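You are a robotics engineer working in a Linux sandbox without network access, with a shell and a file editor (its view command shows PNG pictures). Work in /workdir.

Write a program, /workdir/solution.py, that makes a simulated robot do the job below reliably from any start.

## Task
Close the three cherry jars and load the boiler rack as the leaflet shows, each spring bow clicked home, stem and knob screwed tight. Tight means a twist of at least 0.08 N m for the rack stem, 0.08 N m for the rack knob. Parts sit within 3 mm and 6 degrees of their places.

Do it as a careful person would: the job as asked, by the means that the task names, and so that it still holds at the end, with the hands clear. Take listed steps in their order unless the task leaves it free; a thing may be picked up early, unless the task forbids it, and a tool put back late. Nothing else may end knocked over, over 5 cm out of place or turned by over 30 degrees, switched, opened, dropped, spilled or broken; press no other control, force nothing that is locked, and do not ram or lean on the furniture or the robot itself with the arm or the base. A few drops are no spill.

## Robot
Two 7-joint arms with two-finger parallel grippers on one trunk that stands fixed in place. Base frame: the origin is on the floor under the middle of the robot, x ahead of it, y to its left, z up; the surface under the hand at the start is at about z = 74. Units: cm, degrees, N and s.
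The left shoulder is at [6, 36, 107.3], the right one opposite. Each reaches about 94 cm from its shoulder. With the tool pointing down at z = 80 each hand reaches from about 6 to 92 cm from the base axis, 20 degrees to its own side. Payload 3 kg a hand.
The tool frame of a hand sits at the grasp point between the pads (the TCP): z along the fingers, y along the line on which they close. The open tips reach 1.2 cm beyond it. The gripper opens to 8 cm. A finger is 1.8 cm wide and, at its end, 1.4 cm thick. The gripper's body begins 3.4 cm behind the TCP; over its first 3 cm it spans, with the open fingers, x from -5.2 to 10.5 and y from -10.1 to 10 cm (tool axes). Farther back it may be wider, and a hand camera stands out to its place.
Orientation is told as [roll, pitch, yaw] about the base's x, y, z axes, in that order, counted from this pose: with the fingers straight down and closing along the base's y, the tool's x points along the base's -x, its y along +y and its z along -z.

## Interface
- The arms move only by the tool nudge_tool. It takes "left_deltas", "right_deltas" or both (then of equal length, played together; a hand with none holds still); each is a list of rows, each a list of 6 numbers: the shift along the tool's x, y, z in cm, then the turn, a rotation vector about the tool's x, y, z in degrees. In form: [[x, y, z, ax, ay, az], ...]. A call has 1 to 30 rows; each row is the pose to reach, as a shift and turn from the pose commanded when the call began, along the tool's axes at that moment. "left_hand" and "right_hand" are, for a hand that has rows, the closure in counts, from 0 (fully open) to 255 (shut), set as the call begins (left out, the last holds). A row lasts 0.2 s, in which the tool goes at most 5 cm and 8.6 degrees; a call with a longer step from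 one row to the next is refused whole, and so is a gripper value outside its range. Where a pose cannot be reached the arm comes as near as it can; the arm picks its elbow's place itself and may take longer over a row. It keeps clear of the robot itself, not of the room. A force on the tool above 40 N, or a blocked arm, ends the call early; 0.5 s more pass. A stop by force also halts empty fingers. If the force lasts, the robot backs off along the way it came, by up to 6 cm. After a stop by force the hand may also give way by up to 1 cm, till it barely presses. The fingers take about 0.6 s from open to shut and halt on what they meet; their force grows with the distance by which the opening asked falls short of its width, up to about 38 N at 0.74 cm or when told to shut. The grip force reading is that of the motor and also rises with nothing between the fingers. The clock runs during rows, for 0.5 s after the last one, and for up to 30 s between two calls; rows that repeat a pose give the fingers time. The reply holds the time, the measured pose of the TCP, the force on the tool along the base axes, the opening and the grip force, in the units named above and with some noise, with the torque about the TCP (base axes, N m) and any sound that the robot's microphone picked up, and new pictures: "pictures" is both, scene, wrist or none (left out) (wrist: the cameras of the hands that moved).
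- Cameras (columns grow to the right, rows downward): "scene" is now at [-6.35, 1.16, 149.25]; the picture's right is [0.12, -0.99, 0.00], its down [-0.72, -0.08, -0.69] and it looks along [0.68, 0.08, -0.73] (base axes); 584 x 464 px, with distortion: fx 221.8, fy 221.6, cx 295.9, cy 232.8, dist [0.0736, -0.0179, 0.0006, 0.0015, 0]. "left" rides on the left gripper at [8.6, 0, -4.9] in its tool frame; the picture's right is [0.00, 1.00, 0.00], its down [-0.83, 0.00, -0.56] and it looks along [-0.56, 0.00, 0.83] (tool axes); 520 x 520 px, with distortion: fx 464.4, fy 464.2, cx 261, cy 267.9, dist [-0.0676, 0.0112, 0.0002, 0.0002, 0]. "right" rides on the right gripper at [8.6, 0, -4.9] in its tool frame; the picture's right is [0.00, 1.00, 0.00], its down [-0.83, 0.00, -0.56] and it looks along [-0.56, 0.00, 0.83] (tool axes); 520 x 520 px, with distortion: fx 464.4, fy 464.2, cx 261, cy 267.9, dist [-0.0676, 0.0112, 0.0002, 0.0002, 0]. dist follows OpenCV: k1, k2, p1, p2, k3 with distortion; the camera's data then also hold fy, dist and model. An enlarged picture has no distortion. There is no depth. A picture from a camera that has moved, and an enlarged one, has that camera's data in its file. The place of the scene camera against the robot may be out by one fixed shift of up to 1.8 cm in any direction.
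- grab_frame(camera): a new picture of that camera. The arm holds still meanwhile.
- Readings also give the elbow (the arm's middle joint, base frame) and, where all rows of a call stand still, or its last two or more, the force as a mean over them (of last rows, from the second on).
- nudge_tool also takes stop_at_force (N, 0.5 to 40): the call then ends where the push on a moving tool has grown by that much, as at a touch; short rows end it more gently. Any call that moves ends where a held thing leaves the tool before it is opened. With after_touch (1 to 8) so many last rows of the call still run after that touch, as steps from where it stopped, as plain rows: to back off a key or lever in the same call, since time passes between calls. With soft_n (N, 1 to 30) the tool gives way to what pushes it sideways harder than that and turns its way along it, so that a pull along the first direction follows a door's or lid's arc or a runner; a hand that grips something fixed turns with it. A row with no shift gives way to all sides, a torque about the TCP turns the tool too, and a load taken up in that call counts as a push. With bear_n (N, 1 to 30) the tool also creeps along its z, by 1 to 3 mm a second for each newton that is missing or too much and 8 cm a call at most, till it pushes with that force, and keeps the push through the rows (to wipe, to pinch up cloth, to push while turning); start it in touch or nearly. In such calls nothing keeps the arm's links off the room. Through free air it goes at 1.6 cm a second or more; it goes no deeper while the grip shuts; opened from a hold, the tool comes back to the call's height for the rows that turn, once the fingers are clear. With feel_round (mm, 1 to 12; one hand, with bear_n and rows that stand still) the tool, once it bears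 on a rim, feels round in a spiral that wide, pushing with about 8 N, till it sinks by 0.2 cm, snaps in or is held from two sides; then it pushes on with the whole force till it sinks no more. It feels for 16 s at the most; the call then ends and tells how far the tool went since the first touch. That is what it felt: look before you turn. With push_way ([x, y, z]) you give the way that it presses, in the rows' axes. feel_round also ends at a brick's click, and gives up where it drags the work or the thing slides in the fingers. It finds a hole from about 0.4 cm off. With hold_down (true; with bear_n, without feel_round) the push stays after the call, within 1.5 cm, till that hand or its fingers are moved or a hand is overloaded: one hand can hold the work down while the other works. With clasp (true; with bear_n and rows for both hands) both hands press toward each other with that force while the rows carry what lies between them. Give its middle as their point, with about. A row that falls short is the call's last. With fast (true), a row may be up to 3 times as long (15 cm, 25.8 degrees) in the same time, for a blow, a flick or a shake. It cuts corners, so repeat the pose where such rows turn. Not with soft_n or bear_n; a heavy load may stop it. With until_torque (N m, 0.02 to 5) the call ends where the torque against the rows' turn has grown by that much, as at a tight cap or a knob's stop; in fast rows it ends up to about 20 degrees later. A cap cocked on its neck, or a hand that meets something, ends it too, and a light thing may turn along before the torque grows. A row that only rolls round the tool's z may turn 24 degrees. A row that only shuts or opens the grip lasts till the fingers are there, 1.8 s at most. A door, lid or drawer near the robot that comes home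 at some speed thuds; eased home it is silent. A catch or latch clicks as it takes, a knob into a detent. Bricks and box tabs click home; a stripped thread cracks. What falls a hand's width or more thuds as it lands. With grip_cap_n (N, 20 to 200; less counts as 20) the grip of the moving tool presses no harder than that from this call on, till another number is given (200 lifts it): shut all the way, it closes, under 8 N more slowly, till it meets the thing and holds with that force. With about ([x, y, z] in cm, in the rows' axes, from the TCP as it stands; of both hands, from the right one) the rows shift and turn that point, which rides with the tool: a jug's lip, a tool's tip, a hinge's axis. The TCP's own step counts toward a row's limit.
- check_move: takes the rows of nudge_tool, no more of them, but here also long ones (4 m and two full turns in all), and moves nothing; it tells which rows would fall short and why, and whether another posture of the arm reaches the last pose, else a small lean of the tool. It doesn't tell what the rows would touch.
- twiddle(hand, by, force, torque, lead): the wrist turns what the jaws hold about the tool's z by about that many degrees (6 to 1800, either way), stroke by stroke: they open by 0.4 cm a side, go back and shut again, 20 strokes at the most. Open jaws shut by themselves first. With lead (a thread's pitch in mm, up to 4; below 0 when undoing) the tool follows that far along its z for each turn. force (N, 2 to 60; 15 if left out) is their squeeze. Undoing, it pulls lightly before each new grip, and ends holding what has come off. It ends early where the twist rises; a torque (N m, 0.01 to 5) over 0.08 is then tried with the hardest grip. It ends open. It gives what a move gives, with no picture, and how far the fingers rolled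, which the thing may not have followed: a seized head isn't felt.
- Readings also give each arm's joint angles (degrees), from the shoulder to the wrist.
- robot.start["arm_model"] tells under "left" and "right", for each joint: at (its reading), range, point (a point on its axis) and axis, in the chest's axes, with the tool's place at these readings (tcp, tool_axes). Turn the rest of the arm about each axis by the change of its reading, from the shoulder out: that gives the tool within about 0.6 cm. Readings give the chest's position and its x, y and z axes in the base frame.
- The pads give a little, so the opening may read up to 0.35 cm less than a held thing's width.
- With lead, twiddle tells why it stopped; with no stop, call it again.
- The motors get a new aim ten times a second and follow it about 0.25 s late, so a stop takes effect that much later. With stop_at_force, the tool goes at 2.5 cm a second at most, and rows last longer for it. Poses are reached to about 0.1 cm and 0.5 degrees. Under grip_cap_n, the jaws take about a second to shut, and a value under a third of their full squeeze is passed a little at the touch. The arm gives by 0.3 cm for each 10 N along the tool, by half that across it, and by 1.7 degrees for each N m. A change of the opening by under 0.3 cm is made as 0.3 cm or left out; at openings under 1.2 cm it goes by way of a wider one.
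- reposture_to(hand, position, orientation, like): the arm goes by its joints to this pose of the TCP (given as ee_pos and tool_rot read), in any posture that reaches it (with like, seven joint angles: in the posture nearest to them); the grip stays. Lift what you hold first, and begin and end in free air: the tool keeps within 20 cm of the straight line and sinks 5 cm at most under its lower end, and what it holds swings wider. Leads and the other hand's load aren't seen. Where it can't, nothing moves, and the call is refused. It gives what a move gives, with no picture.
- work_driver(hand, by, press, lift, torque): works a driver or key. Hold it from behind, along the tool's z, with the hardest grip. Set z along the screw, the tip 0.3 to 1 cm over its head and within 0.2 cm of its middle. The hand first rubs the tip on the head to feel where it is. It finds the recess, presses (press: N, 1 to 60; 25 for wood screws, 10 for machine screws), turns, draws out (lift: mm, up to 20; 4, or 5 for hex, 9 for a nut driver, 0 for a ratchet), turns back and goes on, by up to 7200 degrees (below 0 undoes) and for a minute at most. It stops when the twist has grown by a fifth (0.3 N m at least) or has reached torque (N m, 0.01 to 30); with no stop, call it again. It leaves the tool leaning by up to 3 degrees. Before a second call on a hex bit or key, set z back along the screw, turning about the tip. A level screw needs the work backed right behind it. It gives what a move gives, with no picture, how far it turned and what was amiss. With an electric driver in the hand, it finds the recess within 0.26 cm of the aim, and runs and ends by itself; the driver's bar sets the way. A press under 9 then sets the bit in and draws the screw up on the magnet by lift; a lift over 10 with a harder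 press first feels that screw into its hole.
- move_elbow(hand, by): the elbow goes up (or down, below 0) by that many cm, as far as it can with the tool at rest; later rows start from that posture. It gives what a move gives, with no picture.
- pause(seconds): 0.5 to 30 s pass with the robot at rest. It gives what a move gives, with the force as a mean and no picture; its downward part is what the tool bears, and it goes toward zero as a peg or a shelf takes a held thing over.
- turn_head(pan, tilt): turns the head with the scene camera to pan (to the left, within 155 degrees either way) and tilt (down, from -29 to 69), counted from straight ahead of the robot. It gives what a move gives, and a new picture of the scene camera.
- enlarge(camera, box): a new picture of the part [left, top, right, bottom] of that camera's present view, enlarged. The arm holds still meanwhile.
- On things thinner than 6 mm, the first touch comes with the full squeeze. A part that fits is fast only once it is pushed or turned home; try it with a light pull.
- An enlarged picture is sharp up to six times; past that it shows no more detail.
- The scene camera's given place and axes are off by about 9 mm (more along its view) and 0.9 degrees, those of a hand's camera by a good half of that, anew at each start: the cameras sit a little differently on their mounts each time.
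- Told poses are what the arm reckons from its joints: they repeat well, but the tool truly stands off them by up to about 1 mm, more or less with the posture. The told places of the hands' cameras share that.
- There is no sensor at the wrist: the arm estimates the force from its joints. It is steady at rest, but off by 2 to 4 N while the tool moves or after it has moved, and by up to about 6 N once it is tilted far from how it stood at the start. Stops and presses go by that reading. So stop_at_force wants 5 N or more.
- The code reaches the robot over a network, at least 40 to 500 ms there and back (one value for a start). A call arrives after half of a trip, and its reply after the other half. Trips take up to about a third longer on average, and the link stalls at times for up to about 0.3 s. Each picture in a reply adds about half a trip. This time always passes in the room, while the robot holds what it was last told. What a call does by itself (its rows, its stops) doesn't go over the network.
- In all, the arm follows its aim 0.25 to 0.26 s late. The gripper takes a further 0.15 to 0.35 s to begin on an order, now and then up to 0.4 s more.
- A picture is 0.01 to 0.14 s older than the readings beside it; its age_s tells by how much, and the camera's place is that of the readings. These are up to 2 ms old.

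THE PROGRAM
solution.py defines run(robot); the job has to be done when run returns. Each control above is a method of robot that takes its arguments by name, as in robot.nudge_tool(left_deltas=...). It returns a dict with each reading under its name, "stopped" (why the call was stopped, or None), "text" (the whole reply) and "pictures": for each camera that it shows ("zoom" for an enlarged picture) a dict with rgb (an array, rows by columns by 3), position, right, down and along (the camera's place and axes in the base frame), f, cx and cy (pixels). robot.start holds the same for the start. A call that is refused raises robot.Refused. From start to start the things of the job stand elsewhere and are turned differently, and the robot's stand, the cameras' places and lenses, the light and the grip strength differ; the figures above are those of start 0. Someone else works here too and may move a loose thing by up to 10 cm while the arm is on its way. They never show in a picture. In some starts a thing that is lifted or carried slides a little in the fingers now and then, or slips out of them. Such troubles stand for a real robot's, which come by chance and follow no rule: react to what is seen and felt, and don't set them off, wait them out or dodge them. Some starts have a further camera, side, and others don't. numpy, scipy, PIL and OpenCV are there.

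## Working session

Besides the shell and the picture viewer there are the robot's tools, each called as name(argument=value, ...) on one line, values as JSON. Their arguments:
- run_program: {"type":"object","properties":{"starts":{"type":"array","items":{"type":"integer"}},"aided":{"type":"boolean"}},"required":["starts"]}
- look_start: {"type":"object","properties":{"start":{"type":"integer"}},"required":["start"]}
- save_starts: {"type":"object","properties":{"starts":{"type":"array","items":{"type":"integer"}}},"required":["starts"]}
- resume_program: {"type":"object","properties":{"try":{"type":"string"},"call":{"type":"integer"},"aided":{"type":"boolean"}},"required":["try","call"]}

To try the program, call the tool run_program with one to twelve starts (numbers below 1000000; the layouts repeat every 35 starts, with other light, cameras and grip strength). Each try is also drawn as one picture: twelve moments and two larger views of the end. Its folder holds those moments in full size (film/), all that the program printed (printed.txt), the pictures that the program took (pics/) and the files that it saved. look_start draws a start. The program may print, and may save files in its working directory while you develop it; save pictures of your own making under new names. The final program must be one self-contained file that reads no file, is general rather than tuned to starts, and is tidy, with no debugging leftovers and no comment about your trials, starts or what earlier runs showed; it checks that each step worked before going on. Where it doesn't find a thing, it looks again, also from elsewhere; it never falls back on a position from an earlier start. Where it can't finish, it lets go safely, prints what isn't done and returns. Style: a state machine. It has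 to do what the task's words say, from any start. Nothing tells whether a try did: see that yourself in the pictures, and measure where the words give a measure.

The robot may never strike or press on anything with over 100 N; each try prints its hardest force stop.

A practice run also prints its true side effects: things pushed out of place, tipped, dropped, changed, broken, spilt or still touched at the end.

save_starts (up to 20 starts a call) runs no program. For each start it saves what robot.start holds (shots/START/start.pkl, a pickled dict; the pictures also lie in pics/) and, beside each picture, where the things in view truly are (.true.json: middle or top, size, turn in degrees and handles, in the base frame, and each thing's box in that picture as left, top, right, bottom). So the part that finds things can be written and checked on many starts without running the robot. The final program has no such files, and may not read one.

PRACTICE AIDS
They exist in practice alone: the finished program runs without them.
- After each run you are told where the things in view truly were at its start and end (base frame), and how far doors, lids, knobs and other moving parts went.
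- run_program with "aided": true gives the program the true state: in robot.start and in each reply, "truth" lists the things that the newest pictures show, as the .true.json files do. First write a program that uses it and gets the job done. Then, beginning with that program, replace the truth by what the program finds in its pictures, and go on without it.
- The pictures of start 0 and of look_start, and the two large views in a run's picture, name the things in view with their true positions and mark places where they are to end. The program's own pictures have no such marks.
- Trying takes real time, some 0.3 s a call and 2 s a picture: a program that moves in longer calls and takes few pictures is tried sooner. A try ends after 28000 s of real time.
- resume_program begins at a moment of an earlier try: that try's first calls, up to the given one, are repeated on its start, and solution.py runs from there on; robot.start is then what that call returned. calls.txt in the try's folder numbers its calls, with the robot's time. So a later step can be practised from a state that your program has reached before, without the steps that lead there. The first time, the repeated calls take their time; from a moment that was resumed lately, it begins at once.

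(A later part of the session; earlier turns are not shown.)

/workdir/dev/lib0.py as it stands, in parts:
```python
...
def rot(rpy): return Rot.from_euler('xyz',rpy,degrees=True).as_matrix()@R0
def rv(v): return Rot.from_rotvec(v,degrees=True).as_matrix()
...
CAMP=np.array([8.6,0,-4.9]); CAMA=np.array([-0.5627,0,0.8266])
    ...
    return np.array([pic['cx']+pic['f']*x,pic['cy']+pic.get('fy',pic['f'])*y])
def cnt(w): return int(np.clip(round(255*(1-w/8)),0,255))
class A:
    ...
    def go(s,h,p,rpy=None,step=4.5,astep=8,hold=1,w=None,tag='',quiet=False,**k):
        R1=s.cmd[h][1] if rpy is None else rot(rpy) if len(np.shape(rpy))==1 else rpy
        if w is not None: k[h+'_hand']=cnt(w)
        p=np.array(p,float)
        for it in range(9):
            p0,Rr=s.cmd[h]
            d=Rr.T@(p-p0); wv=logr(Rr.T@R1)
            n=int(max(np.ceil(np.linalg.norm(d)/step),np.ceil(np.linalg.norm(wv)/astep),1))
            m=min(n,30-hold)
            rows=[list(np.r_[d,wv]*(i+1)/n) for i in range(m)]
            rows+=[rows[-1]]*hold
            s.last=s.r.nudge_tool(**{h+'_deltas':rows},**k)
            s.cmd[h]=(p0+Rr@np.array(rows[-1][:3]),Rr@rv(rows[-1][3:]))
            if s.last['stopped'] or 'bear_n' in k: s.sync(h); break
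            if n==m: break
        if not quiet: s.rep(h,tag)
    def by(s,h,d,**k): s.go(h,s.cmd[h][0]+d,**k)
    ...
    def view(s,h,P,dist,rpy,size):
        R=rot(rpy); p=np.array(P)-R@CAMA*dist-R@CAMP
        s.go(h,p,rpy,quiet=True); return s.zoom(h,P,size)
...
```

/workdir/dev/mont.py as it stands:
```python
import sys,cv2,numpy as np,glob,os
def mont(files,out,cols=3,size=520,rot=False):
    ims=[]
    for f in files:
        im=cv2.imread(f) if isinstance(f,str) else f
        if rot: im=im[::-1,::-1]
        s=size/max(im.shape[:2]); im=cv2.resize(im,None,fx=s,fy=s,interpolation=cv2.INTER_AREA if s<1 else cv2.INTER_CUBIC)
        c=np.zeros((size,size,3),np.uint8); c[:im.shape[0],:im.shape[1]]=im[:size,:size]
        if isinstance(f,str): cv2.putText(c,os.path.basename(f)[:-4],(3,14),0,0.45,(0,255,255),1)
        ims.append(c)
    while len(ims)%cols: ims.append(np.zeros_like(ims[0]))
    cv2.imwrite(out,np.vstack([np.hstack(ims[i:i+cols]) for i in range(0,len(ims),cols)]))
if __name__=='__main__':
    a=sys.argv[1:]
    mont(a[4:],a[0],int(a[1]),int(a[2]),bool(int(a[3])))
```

View /tmp/m1.png

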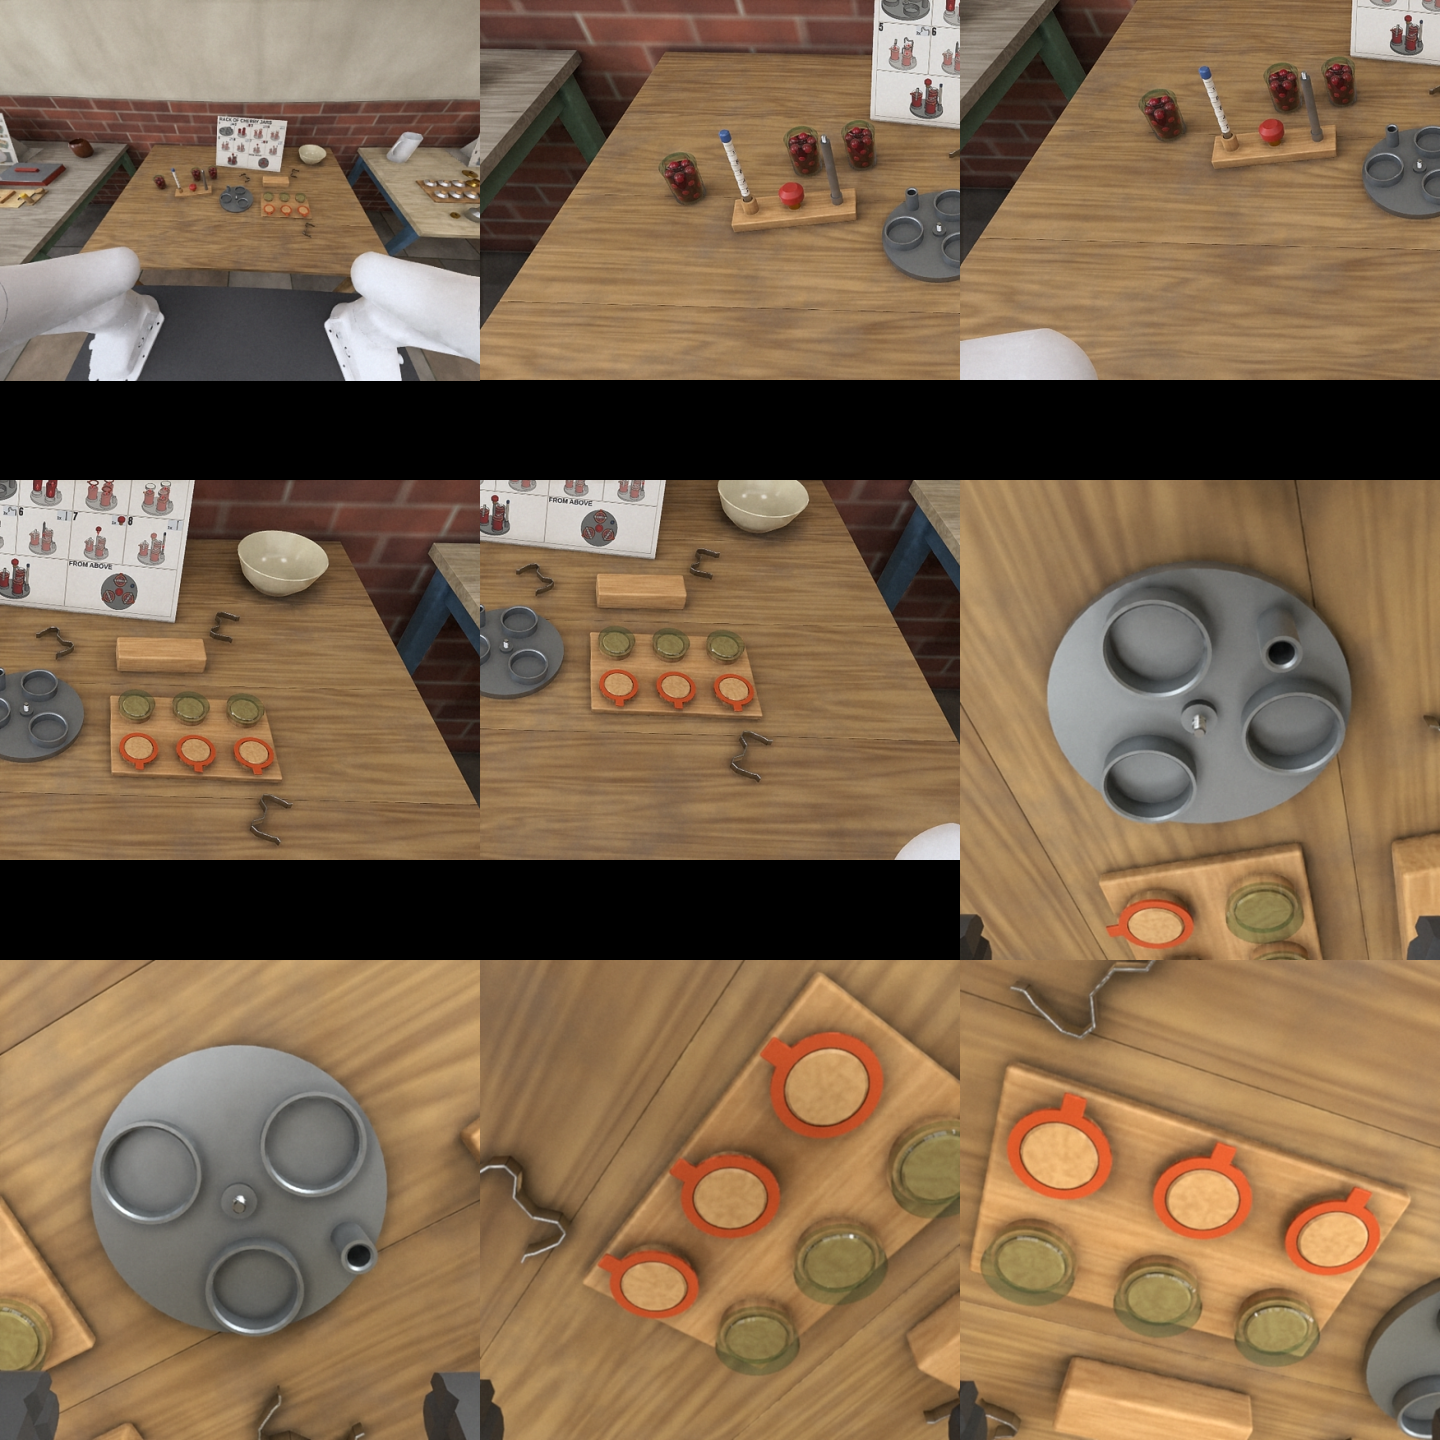

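```bash
cd /workdir; cat > dev/cal0.py <<'E'
import pickle,sys,cv2,numpy as np,time
from scipy.spatial.transform import Rotation as Rot
from scipy.optimize import least_squares
np.set_printoptions(precision=3,suppress=True,linewidth=170)
class View:
    def __init__(s,p,d=np.zeros(6)):
        s.pic=p; s.rgb=p['rgb']; s.f=p['f']; s.c=np.array([p['cx'],p['cy']]); s.set(d)
    def set(s,d):
        R=np.array([s.pic['right'],s.pic['down'],s.pic['along']]).T
        u,_,v=np.linalg.svd(R); R=u@v
        s.p=s.pic['position']+R@d[:3]; s.R=R@Rot.from_rotvec(d[3:6],degrees=True).as_matrix()
    def proj(s,P):
        q=(np.asarray(P)-s.p)@s.R; return s.c+s.f*q[...,:2]/q[...,2:]
    def ray(s,uv):
        q=(np.asarray(uv)-s.c)/s.f; q=np.concatenate([q,np.ones_like(q[...,:1])],-1)@s.R.T
        return q/np.linalg.norm(q,axis=-1,keepdims=True)
    def at(s,uv,z):
        r=s.ray(uv); return s.p+r*((z-s.p[2])/r[...,2:])
    def ortho(s,c,z,half,res):
        g=(np.arange(int(2*half*res))+.0)/res-half
        X,Y=np.meshgrid(c[0]+g,c[1]+g); uv=s.proj(np.dstack([X,Y,np.full_like(X,z)])).astype(np.float32)
        H,W=s.rgb.shape[:2]
        ok=(uv[...,0]>1)&(uv[...,0]<W-2)&(uv[...,1]>1)&(uv[...,1]<H-2)
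        return cv2.remap(s.rgb,uv[...,0],uv[...,1],cv2.INTER_LINEAR,borderMode=cv2.BORDER_REPLICATE),ok,np.dstack([X,Y,np.full_like(X,z)])
def calib(pics,c,verbose=False):
    V=[View(p) for p in pics]; d=np.zeros(6); res=14; half=22; z=74.
    for it,S in enumerate((22,6,3)):
        for v in V: v.set(d)
        O=[]
        for v in V:
            im,ok,G=v.ortho(c,z,half,res)
            g=np.log(im.astype(np.float32).mean(2)+5); g=cv2.GaussianBlur(g,(0,0),1.0)-cv2.GaussianBlur(g,(0,0),7)
            wood=(im[...,0]>1.25*im[...,2].astype(float))
            O.append((g,cv2.erode((ok&wood).astype(np.uint8),np.ones((9,9)))))
        r=24; obs=[]; N=O[0][0].shape[0]
        for i in range(len(V)):
          for j in range(i+1,len(V)):
            for y in range(r+S,N-r-S,r):
              for x in range(r+S,N-r-S,r):
                if not(O[i][1][y-r:y+r,x-r:x+r].all() and O[j][1][y-r:y+r,x-r:x+r].all()): continue
                t=O[i][0][y-r:y+r+1,x-r:x+r+1]; m=cv2.matchTemplate(O[j][0][y-r-S:y+r+S+1,x-r-S:x+r+S+1],t,cv2.TM_CCOEFF_NORMED)
                b,a=np.unravel_index(m.argmax(),m.shape)
                if m[b,a]<0.75 or min(a,b)==0 or max(a,b)==2*S: continue
                q=m[b-1:b+2,a-1:a+2]; Hs=-np.array([[q[1,0]-2*q[1,1]+q[1,2],(q[0,0]+q[2,2]-q[0,2]-q[2,0])/4],[(q[0,0]+q[2,2]-q[0,2]-q[2,0])/4,q[0,1]-2*q[1,1]+q[2,1]]])
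                w,U=np.linalg.eigh(Hs)
                if w[0]<=1e-4: continue
                sh=np.array([a-S,b-S])+np.linalg.solve(Hs,[(q[1,2]-q[1,0])/2,(q[2,1]-q[0,1])/2])
                P=G[y,x]; Q=P+np.r_[sh/res,0]
                obs.append((i,j,V[i].proj(P),V[j].proj(Q),(U*np.sqrt(w/w[1])).T))
        I,J,A,B,W=[np.array(k) for k in zip(*obs)]
        def f(x):
            PA=np.zeros((len(I),3));PB=PA.copy()
            for k,v in enumerate(V):
                v.set(x[:6]); PA[I==k]=v.at(A[I==k],x[6]); PB[J==k]=v.at(B[J==k],x[6])
            return np.r_[np.einsum('nij,nj->ni',W,(PA-PB)[:,:2]).ravel()/0.03,x[:6]/1.0]
        s=least_squares(f,np.r_[d,z],loss='soft_l1'); s=least_squares(f,s.x,loss='cauchy'); d=s.x[:6]; z=s.x[6]
        if verbose or it==2: print(len(obs),s.x,np.median(np.abs(s.fun))*0.03)
    for v in V: v.set(d)
    return V,d,z
if __name__=='__main__':
  for s in (0,4,9,12,15,18):
    o=pickle.load(open(f'runs/007_start{s}/survey.pkl','rb')); T=o['truth']
    rack=[t for t in T if t['name']=='boiler rack'][0]['centre']
    ring=np.mean([t['centre'] for t in T if t['name']=='rubber ring'],0)
    for h,c in (('left',rack),('right',ring)):
        t=time.time(); V,d,z=calib(o[h],c); o[h+'_d']=d
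    pickle.dump(o,open(f'dev/survey{s}.pkl','wb'))
  print(time.time()-t)
E
python3 dev/cal0.py
```

```text
320 [ 0.323  0.027  0.413 -0.355  0.017  0.183 74.047] 0.010745093135369345
375 [ 0.155 -0.021  1.952 -0.218  0.116 -0.022 73.988] 0.007608022344626793
165 [ 0.106  0.123 -0.311  0.005 -0.206  0.066 73.988] 0.010910893793278847
393 [-0.137 -0.379  1.243 -0.152  0.423 -0.105 73.984] 0.0070072438978898925
298 [-0.083 -0.139 -0.057 -0.187  0.031  0.154 73.983] 0.013401034565064855
7 [-0.198 -0.335 14.507  0.296  0.419  0.06  74.884] 0.009460466393387297
292 [-0.001 -0.084  0.893 -0.18   0.215 -0.083 74.155] 0.010741420690167355
521 [-0.016  0.549 -0.997  0.535  0.257  0.414 74.109] 0.005679548370080205
352 [-0.029 -0.299 -1.042 -0.214  0.129 -0.111 74.154] 0.007530613196389195
7 [ 0.083 -0.5   17.563 -0.297 -0.322  0.093 74.85 ] 0.009276308726376237
416 [ 0.055  0.601 -1.061 -0.122  0.12   0.583 74.012] 0.01116477078298512
451 [-0.136  0.366  0.339  0.175 -0.037  0.307 74.021] 0.007650248161047499
27.828458309173584
```

```bash
cd /workdir; cat > dev/geo0.py <<'E'
import pickle,sys,cv2,numpy as np,json
sys.path.insert(0,'dev')
from cal0 import View
from mont import mont
def load(run,name,d):
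    j=json.load(open(f'{run}/pics/{name}.json')); p={k:np.array(v) if isinstance(v,list) else v for k,v in j.items()}
    p['rgb']=cv2.imread(f'{run}/pics/{name}.png')[...,::-1].copy(); return View(p,d)
def grad(v,sig=0.8):
    g=cv2.GaussianBlur(np.sqrt(v.rgb.astype(np.float32)),(0,0),sig)
    return cv2.Sobel(g,-1,1,0)/8,cv2.Sobel(g,-1,0,1)/8
def circ_score(v,G,c,r,z,n=120):
    a=np.linspace(0,2*np.pi,n,endpoint=False); r=np.asarray(r)[...,None]; z=np.asarray(z)[...,None]
    P=np.stack(np.broadcast_arrays(c[0]+r*np.cos(a),c[1]+r*np.sin(a),z),-1); T=np.stack([-np.sin(a),np.cos(a),0*a],-1)
    uv=v.proj(P); t=v.proj(P+0.01*T)-uv; t/=np.linalg.norm(t,axis=-1,keepdims=True)
    m=uv.reshape(-1,n,2).astype(np.float32)
    gx=cv2.remap(G[0],m,None,cv2.INTER_LINEAR).reshape(*uv.shape[:-1],3); gy=cv2.remap(G[1],m,None,cv2.INTER_LINEAR).reshape(*uv.shape[:-1],3)
    e=np.linalg.norm(gx*t[...,1:]-gy*t[...,:1],axis=-1)
    return (e/(e+0.25)).mean(-1)
def rzmap(V,c,rr,zz,out):
    R,Z=np.meshgrid(rr,zz); S=sum(circ_score(v,grad(v),c,R,Z) for v in V)/len(V)
    from scipy.ndimage import maximum_filter
    pk=np.argwhere((S==maximum_filter(S,5))); pk=sorted(pk,key=lambda k:-S[tuple(k)])[:out]
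    print([(round(float(R[tuple(k)]),2),round(float(Z[tuple(k)]),2),round(float(S[tuple(k)]),2)) for k in pk])
    return S
def centre(V,c,circs,rng=0.3,st=0.02):
    Gs=[grad(v) for v in V]; best=(-1,)
    r,z=np.array(circs).T
    for st,rng in ((rng/4,rng),(rng/20,rng/4)):
        c0=np.array(c)
        for dx in np.arange(-rng,rng+1e-6,st):
            for dy in np.arange(-rng,rng+1e-6,st):
                q=c0[:2]+[dx,dy]; s=sum(circ_score(v,G,q,r,z).mean() for v,G in zip(V,Gs))/len(V)
                if s>best[0]: best=(s,q)
        c=best[1]
    return best
if __name__=='__main__':
  for s in (0,9,18):
    o=pickle.load(open(f'dev/survey{s}.pkl','rb')); V=[View(p,o['left_d']) for p in o['left']]
    t=[t for t in o['truth'] if t['name']=='boiler rack'][0]; c=t['centre']
    sc,c=centre(V,c,[(9.2,75.2),(9.2,74)]); print(s,t['centre'],t['yaw'],c,sc)
    rzmap(V,c,np.arange(8.8,9.5,0.02),np.arange(73.7,75.8,0.03),3)
    rzmap(V,c,np.arange(0.2,1.5,0.02),np.arange(74.8,78,0.03),6)
    for k in (90,210,330):
        a=np.radians(t['yaw']+k); q=c+5.55*np.array([np.cos(a),np.sin(a)])
        sc,q=centre(V,q,[(2.95,77),(2.8,77),(2.68,76.87)]); print(k,np.linalg.norm(q-c),(np.degrees(np.arctan2(*(q-c)[::-1]))-t['yaw'])%360)
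    rzmap(V,q,np.arange(2.4,3.2,0.02),np.arange(74.8,77.6,0.03),7)
    a=np.radians(t['yaw']+30); q=c+7.4*np.array([np.cos(a),np.sin(a)])
    sc,q=centre(V,q,[(1.0,78.7),(0.7,78.6)],0.5); print('sock',np.linalg.norm(q-c),(np.degrees(np.arctan2(*(q-c)[::-1]))-t['yaw'])%360)
    rzmap(V,q,np.arange(0.4,1.3,0.02),np.arange(78,79.2,0.03),5)
    if s!=9:
        V=[View(p,o['right_d']) for p in o['right']]
        for t in o['truth']:
            if t['name']=='rubber ring': sc,q=centre(V,t['centre'],[(2.9,76.6),(2.2,76.6)],0.6); print('ring',t['centre'],t['yaw'],q)
        rzmap(V,q,np.arange(1.8,3.2,0.02),np.arange(75,77.2,0.03),7)
        for t in o['truth']:
            if t['name']=='glass lid': sc,q=centre(V,t['centre'],[(2.9,77.5),(2.9,76.4)],0.3); print('lid',t['centre'],t['yaw'],q)
        rzmap(V,q,np.arange(1.8,3.2,0.02),np.arange(75,78,0.03),9)
E
python3 dev/geo0.py
```

```text
0 [57.9, 3.7, 76.3] 179.0 [58.005  3.7  ] 0.5439742453429651
[(9.14, 75.2, 0.73), (8.8, 73.97, 0.35), (8.8, 74.06, 0.35)]
[(0.34, 75.94, 0.69), (0.26, 75.61, 0.68), (0.36, 77.05, 0.65), (0.2, 76.21, 0.64), (0.32, 76.42, 0.63), (0.2, 76.66, 0.6)]
90 5.451190000298734 88.08874827311297
210 5.3770763140141895 211.58191340393398
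330 5.755888968676543 330.3597988996435
[(2.72, 76.66, 0.71), (2.7, 76.78, 0.71), (2.82, 76.51, 0.67), (2.8, 76.99, 0.61), (2.9, 76.81, 0.59), (2.8, 74.95, 0.59), (2.94, 75.28, 0.56)]
sock 7.286101762061152 29.59815138376564
[(0.66, 78.54, 0.91), (0.8, 78.75, 0.8), (0.56, 79.14, 0.62), (1.02, 78.69, 0.62), (1.12, 79.2, 0.41)]
ring [47.9, -14.9, 76.5] 175.0 [ 48.35 -15.26]
ring [47.2, -23.4, 76.5] 175.0 [ 47.71 -23.43]
ring [46.5, -31.9, 76.5] 175.0 [ 47.04 -31.6 ]
[(2.04, 76.56, 0.89), (2.82, 76.47, 0.7), (2.74, 75.39, 0.49), (2.68, 75.51, 0.49), (2.6, 75.27, 0.49), (2.56, 75.66, 0.48), (3.04, 75.72, 0.48)]
lid [56.8, -15.7, 77.0] -95.0 [ 56.425 -16.075]
lid [56.1, -24.1, 77.0] -95.0 [ 55.845 -24.355]
lid [55.4, -32.6, 77.0] -95.0 [ 55.34 -32.48]
[(2.26, 76.47, 0.54), (2.24, 76.32, 0.53), (2.3, 76.23, 0.52), (2.36, 76.35, 0.52), (2.76, 77.04, 0.51), (2.5, 76.05, 0.51), (2.38, 75.87, 0.48), (2.6, 76.17, 0.48), (2.96, 76.89, 0.47)]
9 [60.7, 6.4, 76.3] 78.0 [60.355  6.55 ] 0.3966436015471604
[(9.48, 75.47, 0.47), (9.44, 75.56, 0.47), (9.22, 75.32, 0.44)]
[(0.2, 76.54, 0.72), (0.22, 76.36, 0.72), (0.22, 76.18, 0.71), (0.2, 76.0, 0.69), (0.2, 76.72, 0.67), (0.2, 77.08, 0.6)]
90 5.611807961665284 89.97756370151936
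210 5.768038759965545 210.393388623665
330 5.72473981210196 328.5272576868332
[(2.88, 76.72, 0.71), (2.76, 76.84, 0.7), (2.98, 76.9, 0.68), (2.94, 75.13, 0.58), (3.02, 75.37, 0.55), (3.2, 76.39, 0.53), (2.56, 76.12, 0.52)]
sock 7.391834925509469 27.792549680902084
[(0.68, 78.6, 0.9), (0.82, 78.81, 0.82), (1.08, 78.78, 0.73)]
18 [56.4, -4.0, 76.3] -151.0 [56.325 -3.97 ] 0.4546718657690121
[(9.26, 75.41, 0.56), (9.44, 75.29, 0.55), (9.34, 74.45, 0.44)]
[(0.28, 76.0, 0.74), (0.24, 75.85, 0.73), (0.3, 76.27, 0.7), (0.28, 76.51, 0.67), (0.2, 76.66, 0.66), (0.2, 77.02, 0.65)]
90 5.713323014155408 90.46910820064551
210 5.6448158582605945 208.43373571507925
330 5.490294369220804 329.8325583298596
[(2.78, 76.66, 0.79), (2.86, 76.87, 0.76), (3.1, 76.87, 0.67), (2.96, 77.05, 0.67), (3.0, 76.66, 0.66), (3.06, 75.1, 0.61), (2.98, 74.8, 0.58)]
sock 7.438981955102856 30.627627534638563
[(0.68, 78.63, 0.91), (1.08, 78.81, 0.69), (0.52, 79.2, 0.66)]
ring [59.9, -26.0, 76.5] 179.0 [ 60.53 -25.55]
ring [59.7, -34.5, 76.5] 179.0 [ 60.36 -34.41]
ring [59.6, -43.0, 76.5] 179.0 [ 60.23 -43.24]
[(2.22, 76.68, 0.84), (3.0, 76.65, 0.69), (2.78, 75.75, 0.51), (2.72, 75.57, 0.5), (2.86, 75.36, 0.49), (2.02, 75.6, 0.39), (1.96, 75.36, 0.37)]
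lid [68.8, -26.2, 77.0] -91.0 [ 69.01 -25.93]
lid [68.7, -34.7, 77.0] -91.0 [ 69.015 -34.73 ]
lid [68.5, -43.2, 77.0] -91.0 [ 68.725 -43.485]
[(2.26, 76.8, 0.57), (2.5, 76.53, 0.52), (2.12, 76.98, 0.5), (2.84, 77.79, 0.49), (2.98, 77.67, 0.49), (2.7, 76.92, 0.44), (2.68, 77.1, 0.43), (2.86, 76.44, 0.43), (2.86, 76.05, 0.41)]
```

```bash
cd /workdir; python3 - <<'E'
import re
s=open('dev/lib0.py').read()
s=s.replace("def cnt(w)","import builtins\n_log=open('log.txt','w')\ndef print(*a,**k): builtins.print(*a,file=_log,flush=True)\ndef cnt(w)")
s=s.replace("if s.last['stopped'] or 'bear_n' in k:","if s.last['stopped'] or 'bear_n' in k or any('out of reach' in q for q in s.last):")
open('dev/lib0.py','w').write(s)
E
cat dev/lib0.py > solution.py; cat >> solution.py <<'E'
def run(robot):
    a=A(robot); out={}
    for h,s in (('left',1),('right',-1)):
        a.by(h,[0,0,max(0,110-a.cmd[h][0][2])],quiet=True)
        a.go(h,[28,72*s,114],[0,0,55*s])
    r=robot.grab_frame(camera='scene'); T=r['truth']; out['truth']=T
    rack=np.array([t for t in T if t['name']=='boiler rack'][0]['centre'])
    ring=np.mean([t['centre'] for t in T if t['name']=='rubber ring'],0)
    for h,s in (('left',1),('right',-1)):
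        out[h]=[]; P=np.array([54,4.*s,74])
        az=np.degrees(np.arctan2(P[1]-36*s,P[0]-6))
        a.go(h,[50,30*s,112],[0,0,az],quiet=True)
        for yaw,pitch,d,off in ((-80,0,36,(0,0)),(0,0,36,(0,0)),(0,-12,37,(8,0)),(0,25,32,(0,8)),(0,25,42,(0,-8)),(80,0,36,(0,0)),(80,0,45,(0,0))):
            R=rot([0,pitch,az+yaw]); Q=P+rv([0,0,az])@np.r_[off,0]
            a.go(h,Q-R@CAMA*d-R@CAMP,R,hold=2); print(a.last[h+'_joint angles'])
            out[h].append(robot.enlarge(camera=h,box=[0,0,520,520])['pictures']['zoom'])
        out[h+'_obj']=[]
        Q=rack if s>0 else ring+[4,0,0]; az=np.degrees(np.arctan2(Q[1]-36*s,Q[0]-6))
        for yaw,pitch,d in ((60,10,33),(0,20,28),(-60,10,33)):
            out[h+'_obj'].append(a.view(h,Q,d,[0,pitch,az+yaw],23)['pictures']['zoom'])
        a.go(h,[50,30*s,112],[0,0,az],quiet=True)
        a.go(h,[28,72*s,114],[0,0,55*s])
    pickle.dump(out,open('survey.pkl','wb'))
E
```

```text
(no output)
```

run_program(starts=[0,9,18], aided=true)

```text
start 0: the program ran to its end; ended at 75 s after 51 calls; force stops 0; side effects: none; picture: runs/008_start0/film.png
truly, at the start (base frame, cm): boiler rack middle [57.9, 3.7, 76.3], turned 179.0 degrees; cherry jar middle [42.1, 38.7, 78.1], turned -177.0 degrees; rubber ring middle [47.9, -14.9, 76.5], turned 175.0 degrees; glass lid middle [56.8, -15.7, 77.0], turned -95.0 degrees; cherry jar middle [41.5, 15.7, 78.1], turned -62.0 degrees; rubber ring middle [47.2, -23.4, 76.5], turned 175.0 degrees; glass lid middle [56.1, -24.1, 77.0], turned -95.0 degrees; cherry jar middle [53.3, 35.5, 78.1], turned -82.0 degrees; rubber ring middle [46.5, -31.9, 76.5], turned 175.0 degrees; glass lid middle [55.4, -32.6, 77.0], turned -95.0 degrees; boiler thermometer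 middle [72.4, 37.5, 84.2], turned -119.0 degrees; spring bow middle [71.2, -37.6, 74.6], turned 117.0 degrees; spring bow middle [74.9, -2.1, 74.6], turned -107.0 degrees; spring bow middle [77.6, -26.1, 74.6], turned 42.0 degrees; rack stem middle [65.6, 25.3, 83.1], turned -119.0 degrees; rack knob middle [69.0, 31.4, 78.1], turned -119.0 degrees
truly, at the end (base frame, cm): boiler rack middle [57.9, 3.7, 76.3], turned 179.0 degrees; cherry jar middle [42.1, 38.7, 78.1], turned -177.0 degrees; rubber ring middle [47.9, -14.9, 76.5], turned 175.0 degrees; glass lid middle [56.8, -15.7, 77.0], turned -95.0 degrees; cherry jar middle [41.5, 15.7, 78.1], turned -62.0 degrees; rubber ring middle [47.2, -23.4, 76.5], turned 175.0 degrees; glass lid middle [56.1, -24.1, 77.0], turned -95.0 degrees; cherry jar middle [53.3, 35.5, 78.1], turned -82.0 degrees; rubber ring middle [46.5, -31.9, 76.5], turned 175.0 degrees; glass lid middle [55.4, -32.6, 77.0], turned -95.0 degrees; boiler thermometer middle [72.4, 37.5, 84.2], turned -119.0 degrees; spring bow middle [71.2, -37.6, 74.6], turned 117.0 degrees; spring bow middle [74.9, -2.1, 74.6], turned -107.0 degrees; spring bow middle [77.6, -26.1, 74.6], turned 42.0 degrees; rack stem middle [65.6, 25.3, 83.1], turned -119.0 degrees; rack knob middle [69.0, 31.4, 78.1], turned -119.0 degrees

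start 9: the program ran to its end; ended at 87 s after 51 calls; force stops 0; side effects: none; picture: runs/008_start9/film.png
truly, at the start (base frame, cm): boiler rack middle [60.7, 6.4, 76.3], turned 78.0 degrees; cherry jar middle [57.8, 25.1, 78.1], turned 174.0 degrees; rubber ring middle [64.2, -14.1, 76.5], turned -176.0 degrees; glass lid middle [73.1, -13.5, 77.0], turned -86.0 degrees; cherry jar middle [53.3, 35.5, 78.1], turned -120.0 degrees; rubber ring middle [64.8, -22.6, 76.5], turned -176.0 degrees; glass lid middle [73.7, -21.9, 77.0], turned -86.0 degrees; cherry jar middle [68.8, 37.7, 78.1], turned -131.0 degrees; rubber ring middle [65.4, -31.1, 76.5], turned -176.0 degrees; glass lid middle [74.3, -30.4, 77.0], turned -86.0 degrees; boiler thermometer middle [87.9, 35.5, 84.2], turned -108.0 degrees; spring bow middle [54.0, -16.7, 74.6], turned 86.0 degrees; spring bow middle [79.2, -3.1, 74.6], turned -168.0 degrees; spring bow middle [78.6, 10.1, 74.6], turned 57.0 degrees; rack stem middle [83.5, 22.2, 83.1], turned -108.0 degrees; rack knob middle [85.7, 28.9, 78.1], turned -108.0 degrees
truly, at the end (base frame, cm): boiler rack middle [60.7, 6.4, 76.3], turned 78.0 degrees; cherry jar middle [57.8, 25.1, 78.1], turned 174.0 degrees; rubber ring middle [64.2, -14.1, 76.5], turned -176.0 degrees; glass lid middle [73.1, -13.5, 77.0], turned -86.0 degrees; cherry jar middle [53.3, 35.5, 78.1], turned -120.0 degrees; rubber ring middle [64.8, -22.6, 76.5], turned -176.0 degrees; glass lid middle [73.7, -21.9, 77.0], turned -86.0 degrees; cherry jar middle [68.8, 37.7, 78.1], turned -131.0 degrees; rubber ring middle [65.4, -31.1, 76.5], turned -176.0 degrees; glass lid middle [74.3, -30.4, 77.0], turned -86.0 degrees; boiler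 thermometer middle [87.9, 35.5, 84.2], turned -108.0 degrees; spring bow middle [54.0, -16.7, 74.6], turned 86.0 degrees; spring bow middle [79.2, -3.1, 74.6], turned -168.0 degrees; spring bow middle [78.6, 10.1, 74.6], turned 57.0 degrees; rack stem middle [83.5, 22.2, 83.1], turned -108.0 degrees; rack knob middle [85.7, 28.9, 78.1], turned -108.0 degrees

start 18: the program ran to its end; ended at 78 s after 51 calls; force stops 0; side effects: none; picture: runs/008_start18/film.png
truly, at the start (base frame, cm): boiler rack middle [56.4, -4.0, 76.3], turned -151.0 degrees; cherry jar middle [76.2, 4.1, 78.1], turned 119.0 degrees; rubber ring middle [59.9, -26.0, 76.5], turned 179.0 degrees; glass lid middle [68.8, -26.2, 77.0], turned -91.0 degrees; cherry jar middle [44.3, 13.5, 78.1], turned -78.0 degrees; rubber ring middle [59.7, -34.5, 76.5], turned 179.0 degrees; glass lid middle [68.7, -34.7, 77.0], turned -91.0 degrees; cherry jar middle [71.3, 37.4, 78.1], turned 177.0 degrees; rubber ring middle [59.6, -43.0, 76.5], turned 179.0 degrees; glass lid middle [68.5, -43.2, 77.0], turned -91.0 degrees; boiler thermometer middle [64.8, 27.2, 84.2], turned -70.0 degrees; spring bow middle [87.7, -28.9, 74.6], turned -178.0 degrees; spring bow middle [46.5, -22.4, 74.6], turned -109.0 degrees; spring bow middle [83.4, -46.5, 74.6], turned 57.0 degrees; rack stem middle [69.5, 14.1, 83.1], turned -70.0 degrees; rack knob middle [67.1, 20.6, 78.1], turned -70.0 degrees
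truly, at the end (base frame, cm): boiler rack middle [56.4, -4.0, 76.3], turned -151.0 degrees; cherry jar middle [76.2, 4.1, 78.1], turned 119.0 degrees; rubber ring middle [59.9, -26.0, 76.5], turned 179.0 degrees; glass lid middle [68.8, -26.2, 77.0], turned -91.0 degrees; cherry jar middle [44.3, 13.5, 78.1], turned -78.0 degrees; rubber ring middle [59.7, -34.5, 76.5], turned 179.0 degrees; glass lid middle [68.7, -34.7, 77.0], turned -91.0 degrees; cherry jar middle [71.3, 37.4, 78.1], turned 177.0 degrees; rubber ring middle [59.6, -43.0, 76.5], turned 179.0 degrees; glass lid middle [68.5, -43.2, 77.0], turned -91.0 degrees; boiler thermometer middle [64.8, 27.2, 84.2], turned -70.0 degrees; spring bow middle [87.7, -28.9, 74.6], turned -178.0 degrees; spring bow middle [46.5, -22.4, 74.6], turned -109.0 degrees; spring bow middle [83.4, -46.5, 74.6], turned 57.0 degrees; rack stem middle [69.5, 14.1, 83.1], turned -70.0 degrees; rack knob middle [67.1, 20.6, 78.1], turned -70.0 degrees
```

```bash
cd /workdir; grep -c reach runs/008*/log.txt; cat > dev/cal1.py <<'E'
import sys; sys.path.insert(0,'dev')
from cal0 import *
from geo0 import *
for s in (0,9,18):
    o=pickle.load(open(f'runs/008_start{s}/survey.pkl','rb')); T=o['truth']
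    for h,c in (('left',[54,4,74]),('right',[54,-4,74])):
        V,d,z=calib(o[h],c); o[h+'_d']=d
    pickle.dump(o,open(f'dev/surveyb{s}.pkl','wb'))
    V=[View(p,o['left_d']) for p in o['left_obj']]
    t=[t for t in o['truth'] if t['name']=='boiler rack'][0]; c=t['centre']
    sc,c=centre(V,c,[(9.2,75.2)]); print(s,t['centre'],t['yaw'],c,sc)
    rzmap(V,c,np.arange(8.8,9.5,0.02),np.arange(73.7,75.8,0.03),2)
    V=[View(p,o['right_d']) for p in o['right_obj']]
    for t in o['truth']:
        if t['name']=='rubber ring':
            q0=t['centre']-0.5*np.array([np.cos(np.radians(t['yaw'])),np.sin(np.radians(t['yaw'])),0])
            sc,q=centre(V,q0,[(2.9,76.6),(2.16,76.6)],0.3); print('ring',q0,q-q0[:2])
    rzmap(V,q,np.arange(1.8,3.2,0.02),np.arange(75,77.2,0.03),3)
E
python3 dev/cal1.py
```

```text
runs/008_start0/log.txt:0
runs/008_start18/log.txt:0
runs/008_start9/log.txt:0
2354 [ 0.448  0.039  0.115 -0.374 -0.11   0.243 74.013] 0.006018093633081919
1754 [ 0.203  0.027  0.75  -0.337 -0.052  0.186 74.063] 0.007073106748777217
0 [57.9, 3.7, 76.3] 179.0 [57.975  3.715] 0.7760664057103753
[(9.18, 75.29, 0.78), (9.1, 74.12, 0.3)]
ring [ 48.398 -14.944  76.5  ] [0.075 0.03 ]
ring [ 47.698 -23.444  76.5  ] [0.075 0.045]
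ring [ 46.998 -31.944  76.5  ] [0.015 0.06 ]
[(2.1, 76.8, 0.82), (2.88, 76.77, 0.6), (2.32, 75.81, 0.48)]
2936 [-0.235 -0.102  0.617 -0.179  0.273 -0.179 74.05 ] 0.0063404816645176035
2724 [-0.093  0.142  0.148 -0.596  0.694  0.168 73.926] 0.007784164180807529
9 [60.7, 6.4, 76.3] 78.0 [60.64  6.49] 0.7019027697696526
[(9.22, 75.29, 0.76), (9.4, 73.79, 0.34)]
ring [ 64.699 -14.065  76.5  ] [-0.015 -0.195]
ring [ 65.299 -22.565  76.5  ] [ 0.    -0.135]
ring [ 65.899 -31.065  76.5  ] [-0.06  -0.045]
[(2.1, 76.62, 0.83), (2.16, 76.77, 0.81), (2.16, 76.5, 0.8)]
2600 [-0.015  0.609 -0.528 -0.069  0.284  0.138 73.983] 0.008953001839258954
2213 [ 0.005  0.388  1.485  0.305 -0.201  0.423 74.094] 0.011004843138311444
18 [56.4, -4.0, 76.3] -151.0 [56.52 -4.06] 0.7848623069527084
[(9.2, 75.23, 0.79), (9.48, 75.32, 0.37)]
ring [ 60.4   -26.009  76.5  ] [0.09  0.135]
ring [ 60.2   -34.509  76.5  ] [0.12 0.15]
ring [ 60.1   -43.009  76.5  ] [0.06 0.15]
[(2.12, 76.68, 0.78), (2.16, 76.86, 0.76), (2.0, 76.95, 0.64)]
```

```bash
cd /workdir
cat > dev/geo1.py <<'E'
import sys; sys.path.insert(0,'dev')
from geo0 import *
o=pickle.load(open('dev/surveyb0.pkl','rb')); dl,dr=o['left_d'],o['right_d']
L=lambda n:load('runs/004_start0',n+'_zoom',dl); R=lambda n:load('runs/004_start0',n+'_zoom',dr)
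def draw(v,c,circs,im=None,S=2):
    if im is None: im=cv2.resize(v.rgb[...,::-1],None,fx=S,fy=S,interpolation=cv2.INTER_CUBIC)
    a=np.linspace(0,2*np.pi,48,endpoint=False)
    for r,z in circs:
        for u in (v.proj(np.c_[c[0]+r*np.cos(a),c[1]+r*np.sin(a),z+0*a])+0.5)*S-0.5: cv2.circle(im,(int(round(u[0])),int(round(u[1]))),1,(0,255,0),-1)
    return im
if __name__=='__main__':
    V=[L('017'),L('020')]
    sc,c=centre(V,[57.95,3.7],[(9.2,75.25)]); print(c)
    for k in (90,210,330):
        a=np.radians(179+k); q=c+5.6*np.array([np.cos(a),np.sin(a)])
        sc,q=centre(V,q,[(2.97,76.95),(2.8,76.95),(2.67,76.8)],0.15); print(k,np.linalg.norm(q-c),(np.degrees(np.arctan2(*(q-c)[::-1]))-179)%360)
        rzmap(V,q,np.arange(2.4,3.2,0.01),np.arange(74.8,77.6,0.02),6)
    a=np.radians(179+30); q=c+7.4*np.array([np.cos(a),np.sin(a)])
    sc,q=centre(V,q,[(1.05,78.75),(0.67,78.6),(.81,78.75)],0.3); print('sock',np.linalg.norm(q-c),(np.degrees(np.arctan2(*(q-c)[::-1]))-179)%360)
    rzmap(V,q,np.arange(0.4,1.3,0.01),np.arange(78,79.2,0.02),5)
    V=[L('017'),L('020'),L('022')]
    sc,q=centre(V,c,[(1.1,75.85)],0.2); print(q); rzmap(V,q,np.arange(0.2,1.5,0.01),np.arange(74.8,78,0.02),8)
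    V=[L('026'),L('029')]; sc,q=centre(V,[41.55,15.7],[(2.9,81.6),(2.1,82.2)],0.3); print('jar',q)
    rzmap(V,q,np.arange(1.6,3.1,0.01),np.arange(80,82.6,0.02),12); rzmap(V[:1],q,np.arange(2,3.1,0.01),np.arange(73.5,75,0.02),4)
    V=[R('048'),R('063')]; sc,q=centre(V,[47.7,-23.4],[(2.9,76.65),(2.2,76.65)],0.3); print('ring',q)
    rzmap(V,q,np.arange(1.8,3.1,0.01),np.arange(75,77.2,0.02),10)
    V=[R('051'),R('061')]; sc,q=centre(V,[56.1,-24.1],[(2.9,76.45),(2.9,77.5)],0.3); print('lid',q)
    rzmap(V,q,np.arange(1.8,3.1,0.01),np.arange(75,78,0.02),12)
    v=R('054'); im=v.rgb[::-1,::-1]
    pts=np.array([(156,441),(158,407),(131,379),(79,291),(79,237),(121,210),(203,235),(289,190),(315,108),(361,93),(403,125),(447,217),(453,257),(485,272)],float)
    P=v.at(519-pts,75.25)[:,:2]; m=(P+P[::-1]).mean(0)/2; ex=(P[::-1]-P)[:7].sum(0); ex/=np.linalg.norm(ex); ez=np.array([-ex[1],ex[0]])
    Q=np.c_[(P-m)@ex,(P-m)@ez]; Q[:,1]-=Q[6:8,1].mean(); print(Q.round(2).tolist()); print(P[6:8].mean(0),ex)
E
python3 dev/geo1.py
```

```text
[57.95  3.73]
90 5.568577400863877 88.14117995010031
[(2.71, 76.72, 0.74), (2.68, 76.82, 0.73), (2.85, 75.18, 0.62), (2.89, 75.14, 0.62), (2.8, 76.96, 0.61), (2.75, 76.94, 0.6)]
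210 5.399707379479034 210.26851337871975
[(2.65, 76.82, 0.73), (2.81, 76.72, 0.67), (2.82, 76.94, 0.66), (2.53, 76.78, 0.64), (2.98, 76.88, 0.64), (2.87, 75.2, 0.63)]
330 5.716812016060724 331.1352261854138
[(2.76, 76.66, 0.72), (2.69, 76.8, 0.68), (2.8, 76.96, 0.64), (2.84, 75.16, 0.64), (3.05, 75.42, 0.6), (3.01, 76.96, 0.59)]
sock 7.299469045280362 30.033555628052
[(0.67, 78.58, 0.87), (0.82, 78.74, 0.84), (0.72, 78.46, 0.8), (0.81, 78.48, 0.78), (1.04, 78.72, 0.75)]
[57.95  3.72]
[(0.3, 77.24, 0.83), (0.29, 75.8, 0.81), (0.3, 76.58, 0.76), (0.31, 76.84, 0.76), (0.3, 76.68, 0.75), (0.3, 76.18, 0.74), (0.29, 76.32, 0.74), (0.31, 76.44, 0.74)]
jar [41.475 15.685]
[(2.89, 81.44, 0.69), (1.88, 80.72, 0.66), (2.95, 80.94, 0.66), (2.06, 82.22, 0.64), (1.81, 81.64, 0.64), (1.79, 82.04, 0.63), (2.27, 80.14, 0.63), (2.12, 82.18, 0.63), (1.83, 82.36, 0.63), (2.13, 81.44, 0.63), (1.76, 82.38, 0.62), (1.84, 82.24, 0.62)]
[(2.56, 74.38, 0.42), (2.51, 74.34, 0.41), (2.11, 73.66, 0.38), (2.67, 74.54, 0.38)]
ring [ 47.835 -23.4  ]
[(2.13, 76.68, 0.87), (2.22, 76.68, 0.87), (2.89, 76.68, 0.73), (1.98, 76.84, 0.67), (2.1, 76.96, 0.61), (2.35, 75.14, 0.57), (2.01, 76.42, 0.57), (2.91, 76.48, 0.57), (2.3, 75.66, 0.57), (2.18, 77.08, 0.57)]
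lid [ 56.175 -24.1  ]
[(2.89, 77.58, 0.69), (2.9, 77.52, 0.68), (2.56, 76.48, 0.66), (2.76, 77.66, 0.63), (2.33, 76.62, 0.63), (2.99, 76.8, 0.63), (2.87, 76.72, 0.62), (2.87, 77.76, 0.62), (3.01, 76.56, 0.62), (2.96, 77.04, 0.62), (2.93, 77.28, 0.62), (2.97, 76.9, 0.62)]
[[-3.36, -2.96], [-3.04, -2.43], [-3.25, -1.75], [-3.36, 0.12], [-2.91, 1.0], [-2.0, 1.09], [-0.87, -0.01], [0.9, 0.01], [2.02, 1.13], [2.89, 0.99], [3.31, 0.11], [3.25, -1.75], [3.01, -2.46], [3.41, -2.97]]
[ 72.103 -37.116] [ 0.455 -0.891]
```

```bash
cd /workdir; cat > /tmp/g.py <<'E'
import sys; sys.path.insert(0,'dev')
from geo1 import *
c=np.array([57.95,3.72]); ims=[]
for n in ('017','020'):
    v=L(n); im=draw(v,c,[(9.2,75.22),(1.1,75.82),(0.3,77.22)])
    for k in (90,210,330):
        a=np.radians(179+k); draw(v,c+5.55*np.array([np.cos(a),np.sin(a)]),[(2.98,76.92),(2.68,76.8)],im)
    a=np.radians(209); draw(v,c+7.3*np.array([np.cos(a),np.sin(a)]),[(1.05,78.72),(.67,78.58)],im)
    ims.append(im)
ims.append(draw(L('026'),[41.48,15.69],[(2.9,81.42),(2.1,82.2),(2.9,80.7),(2.6,74.2)]))
ims.append(draw(R('061'),[56.17,-24.1],[(2.9,76.45),(2.9,77.5),(2.75,77.65)]))
mont(ims,'/tmp/m1.png',2,800,True)
E
python3 /tmp/g.py
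```

```text
(no output)
```

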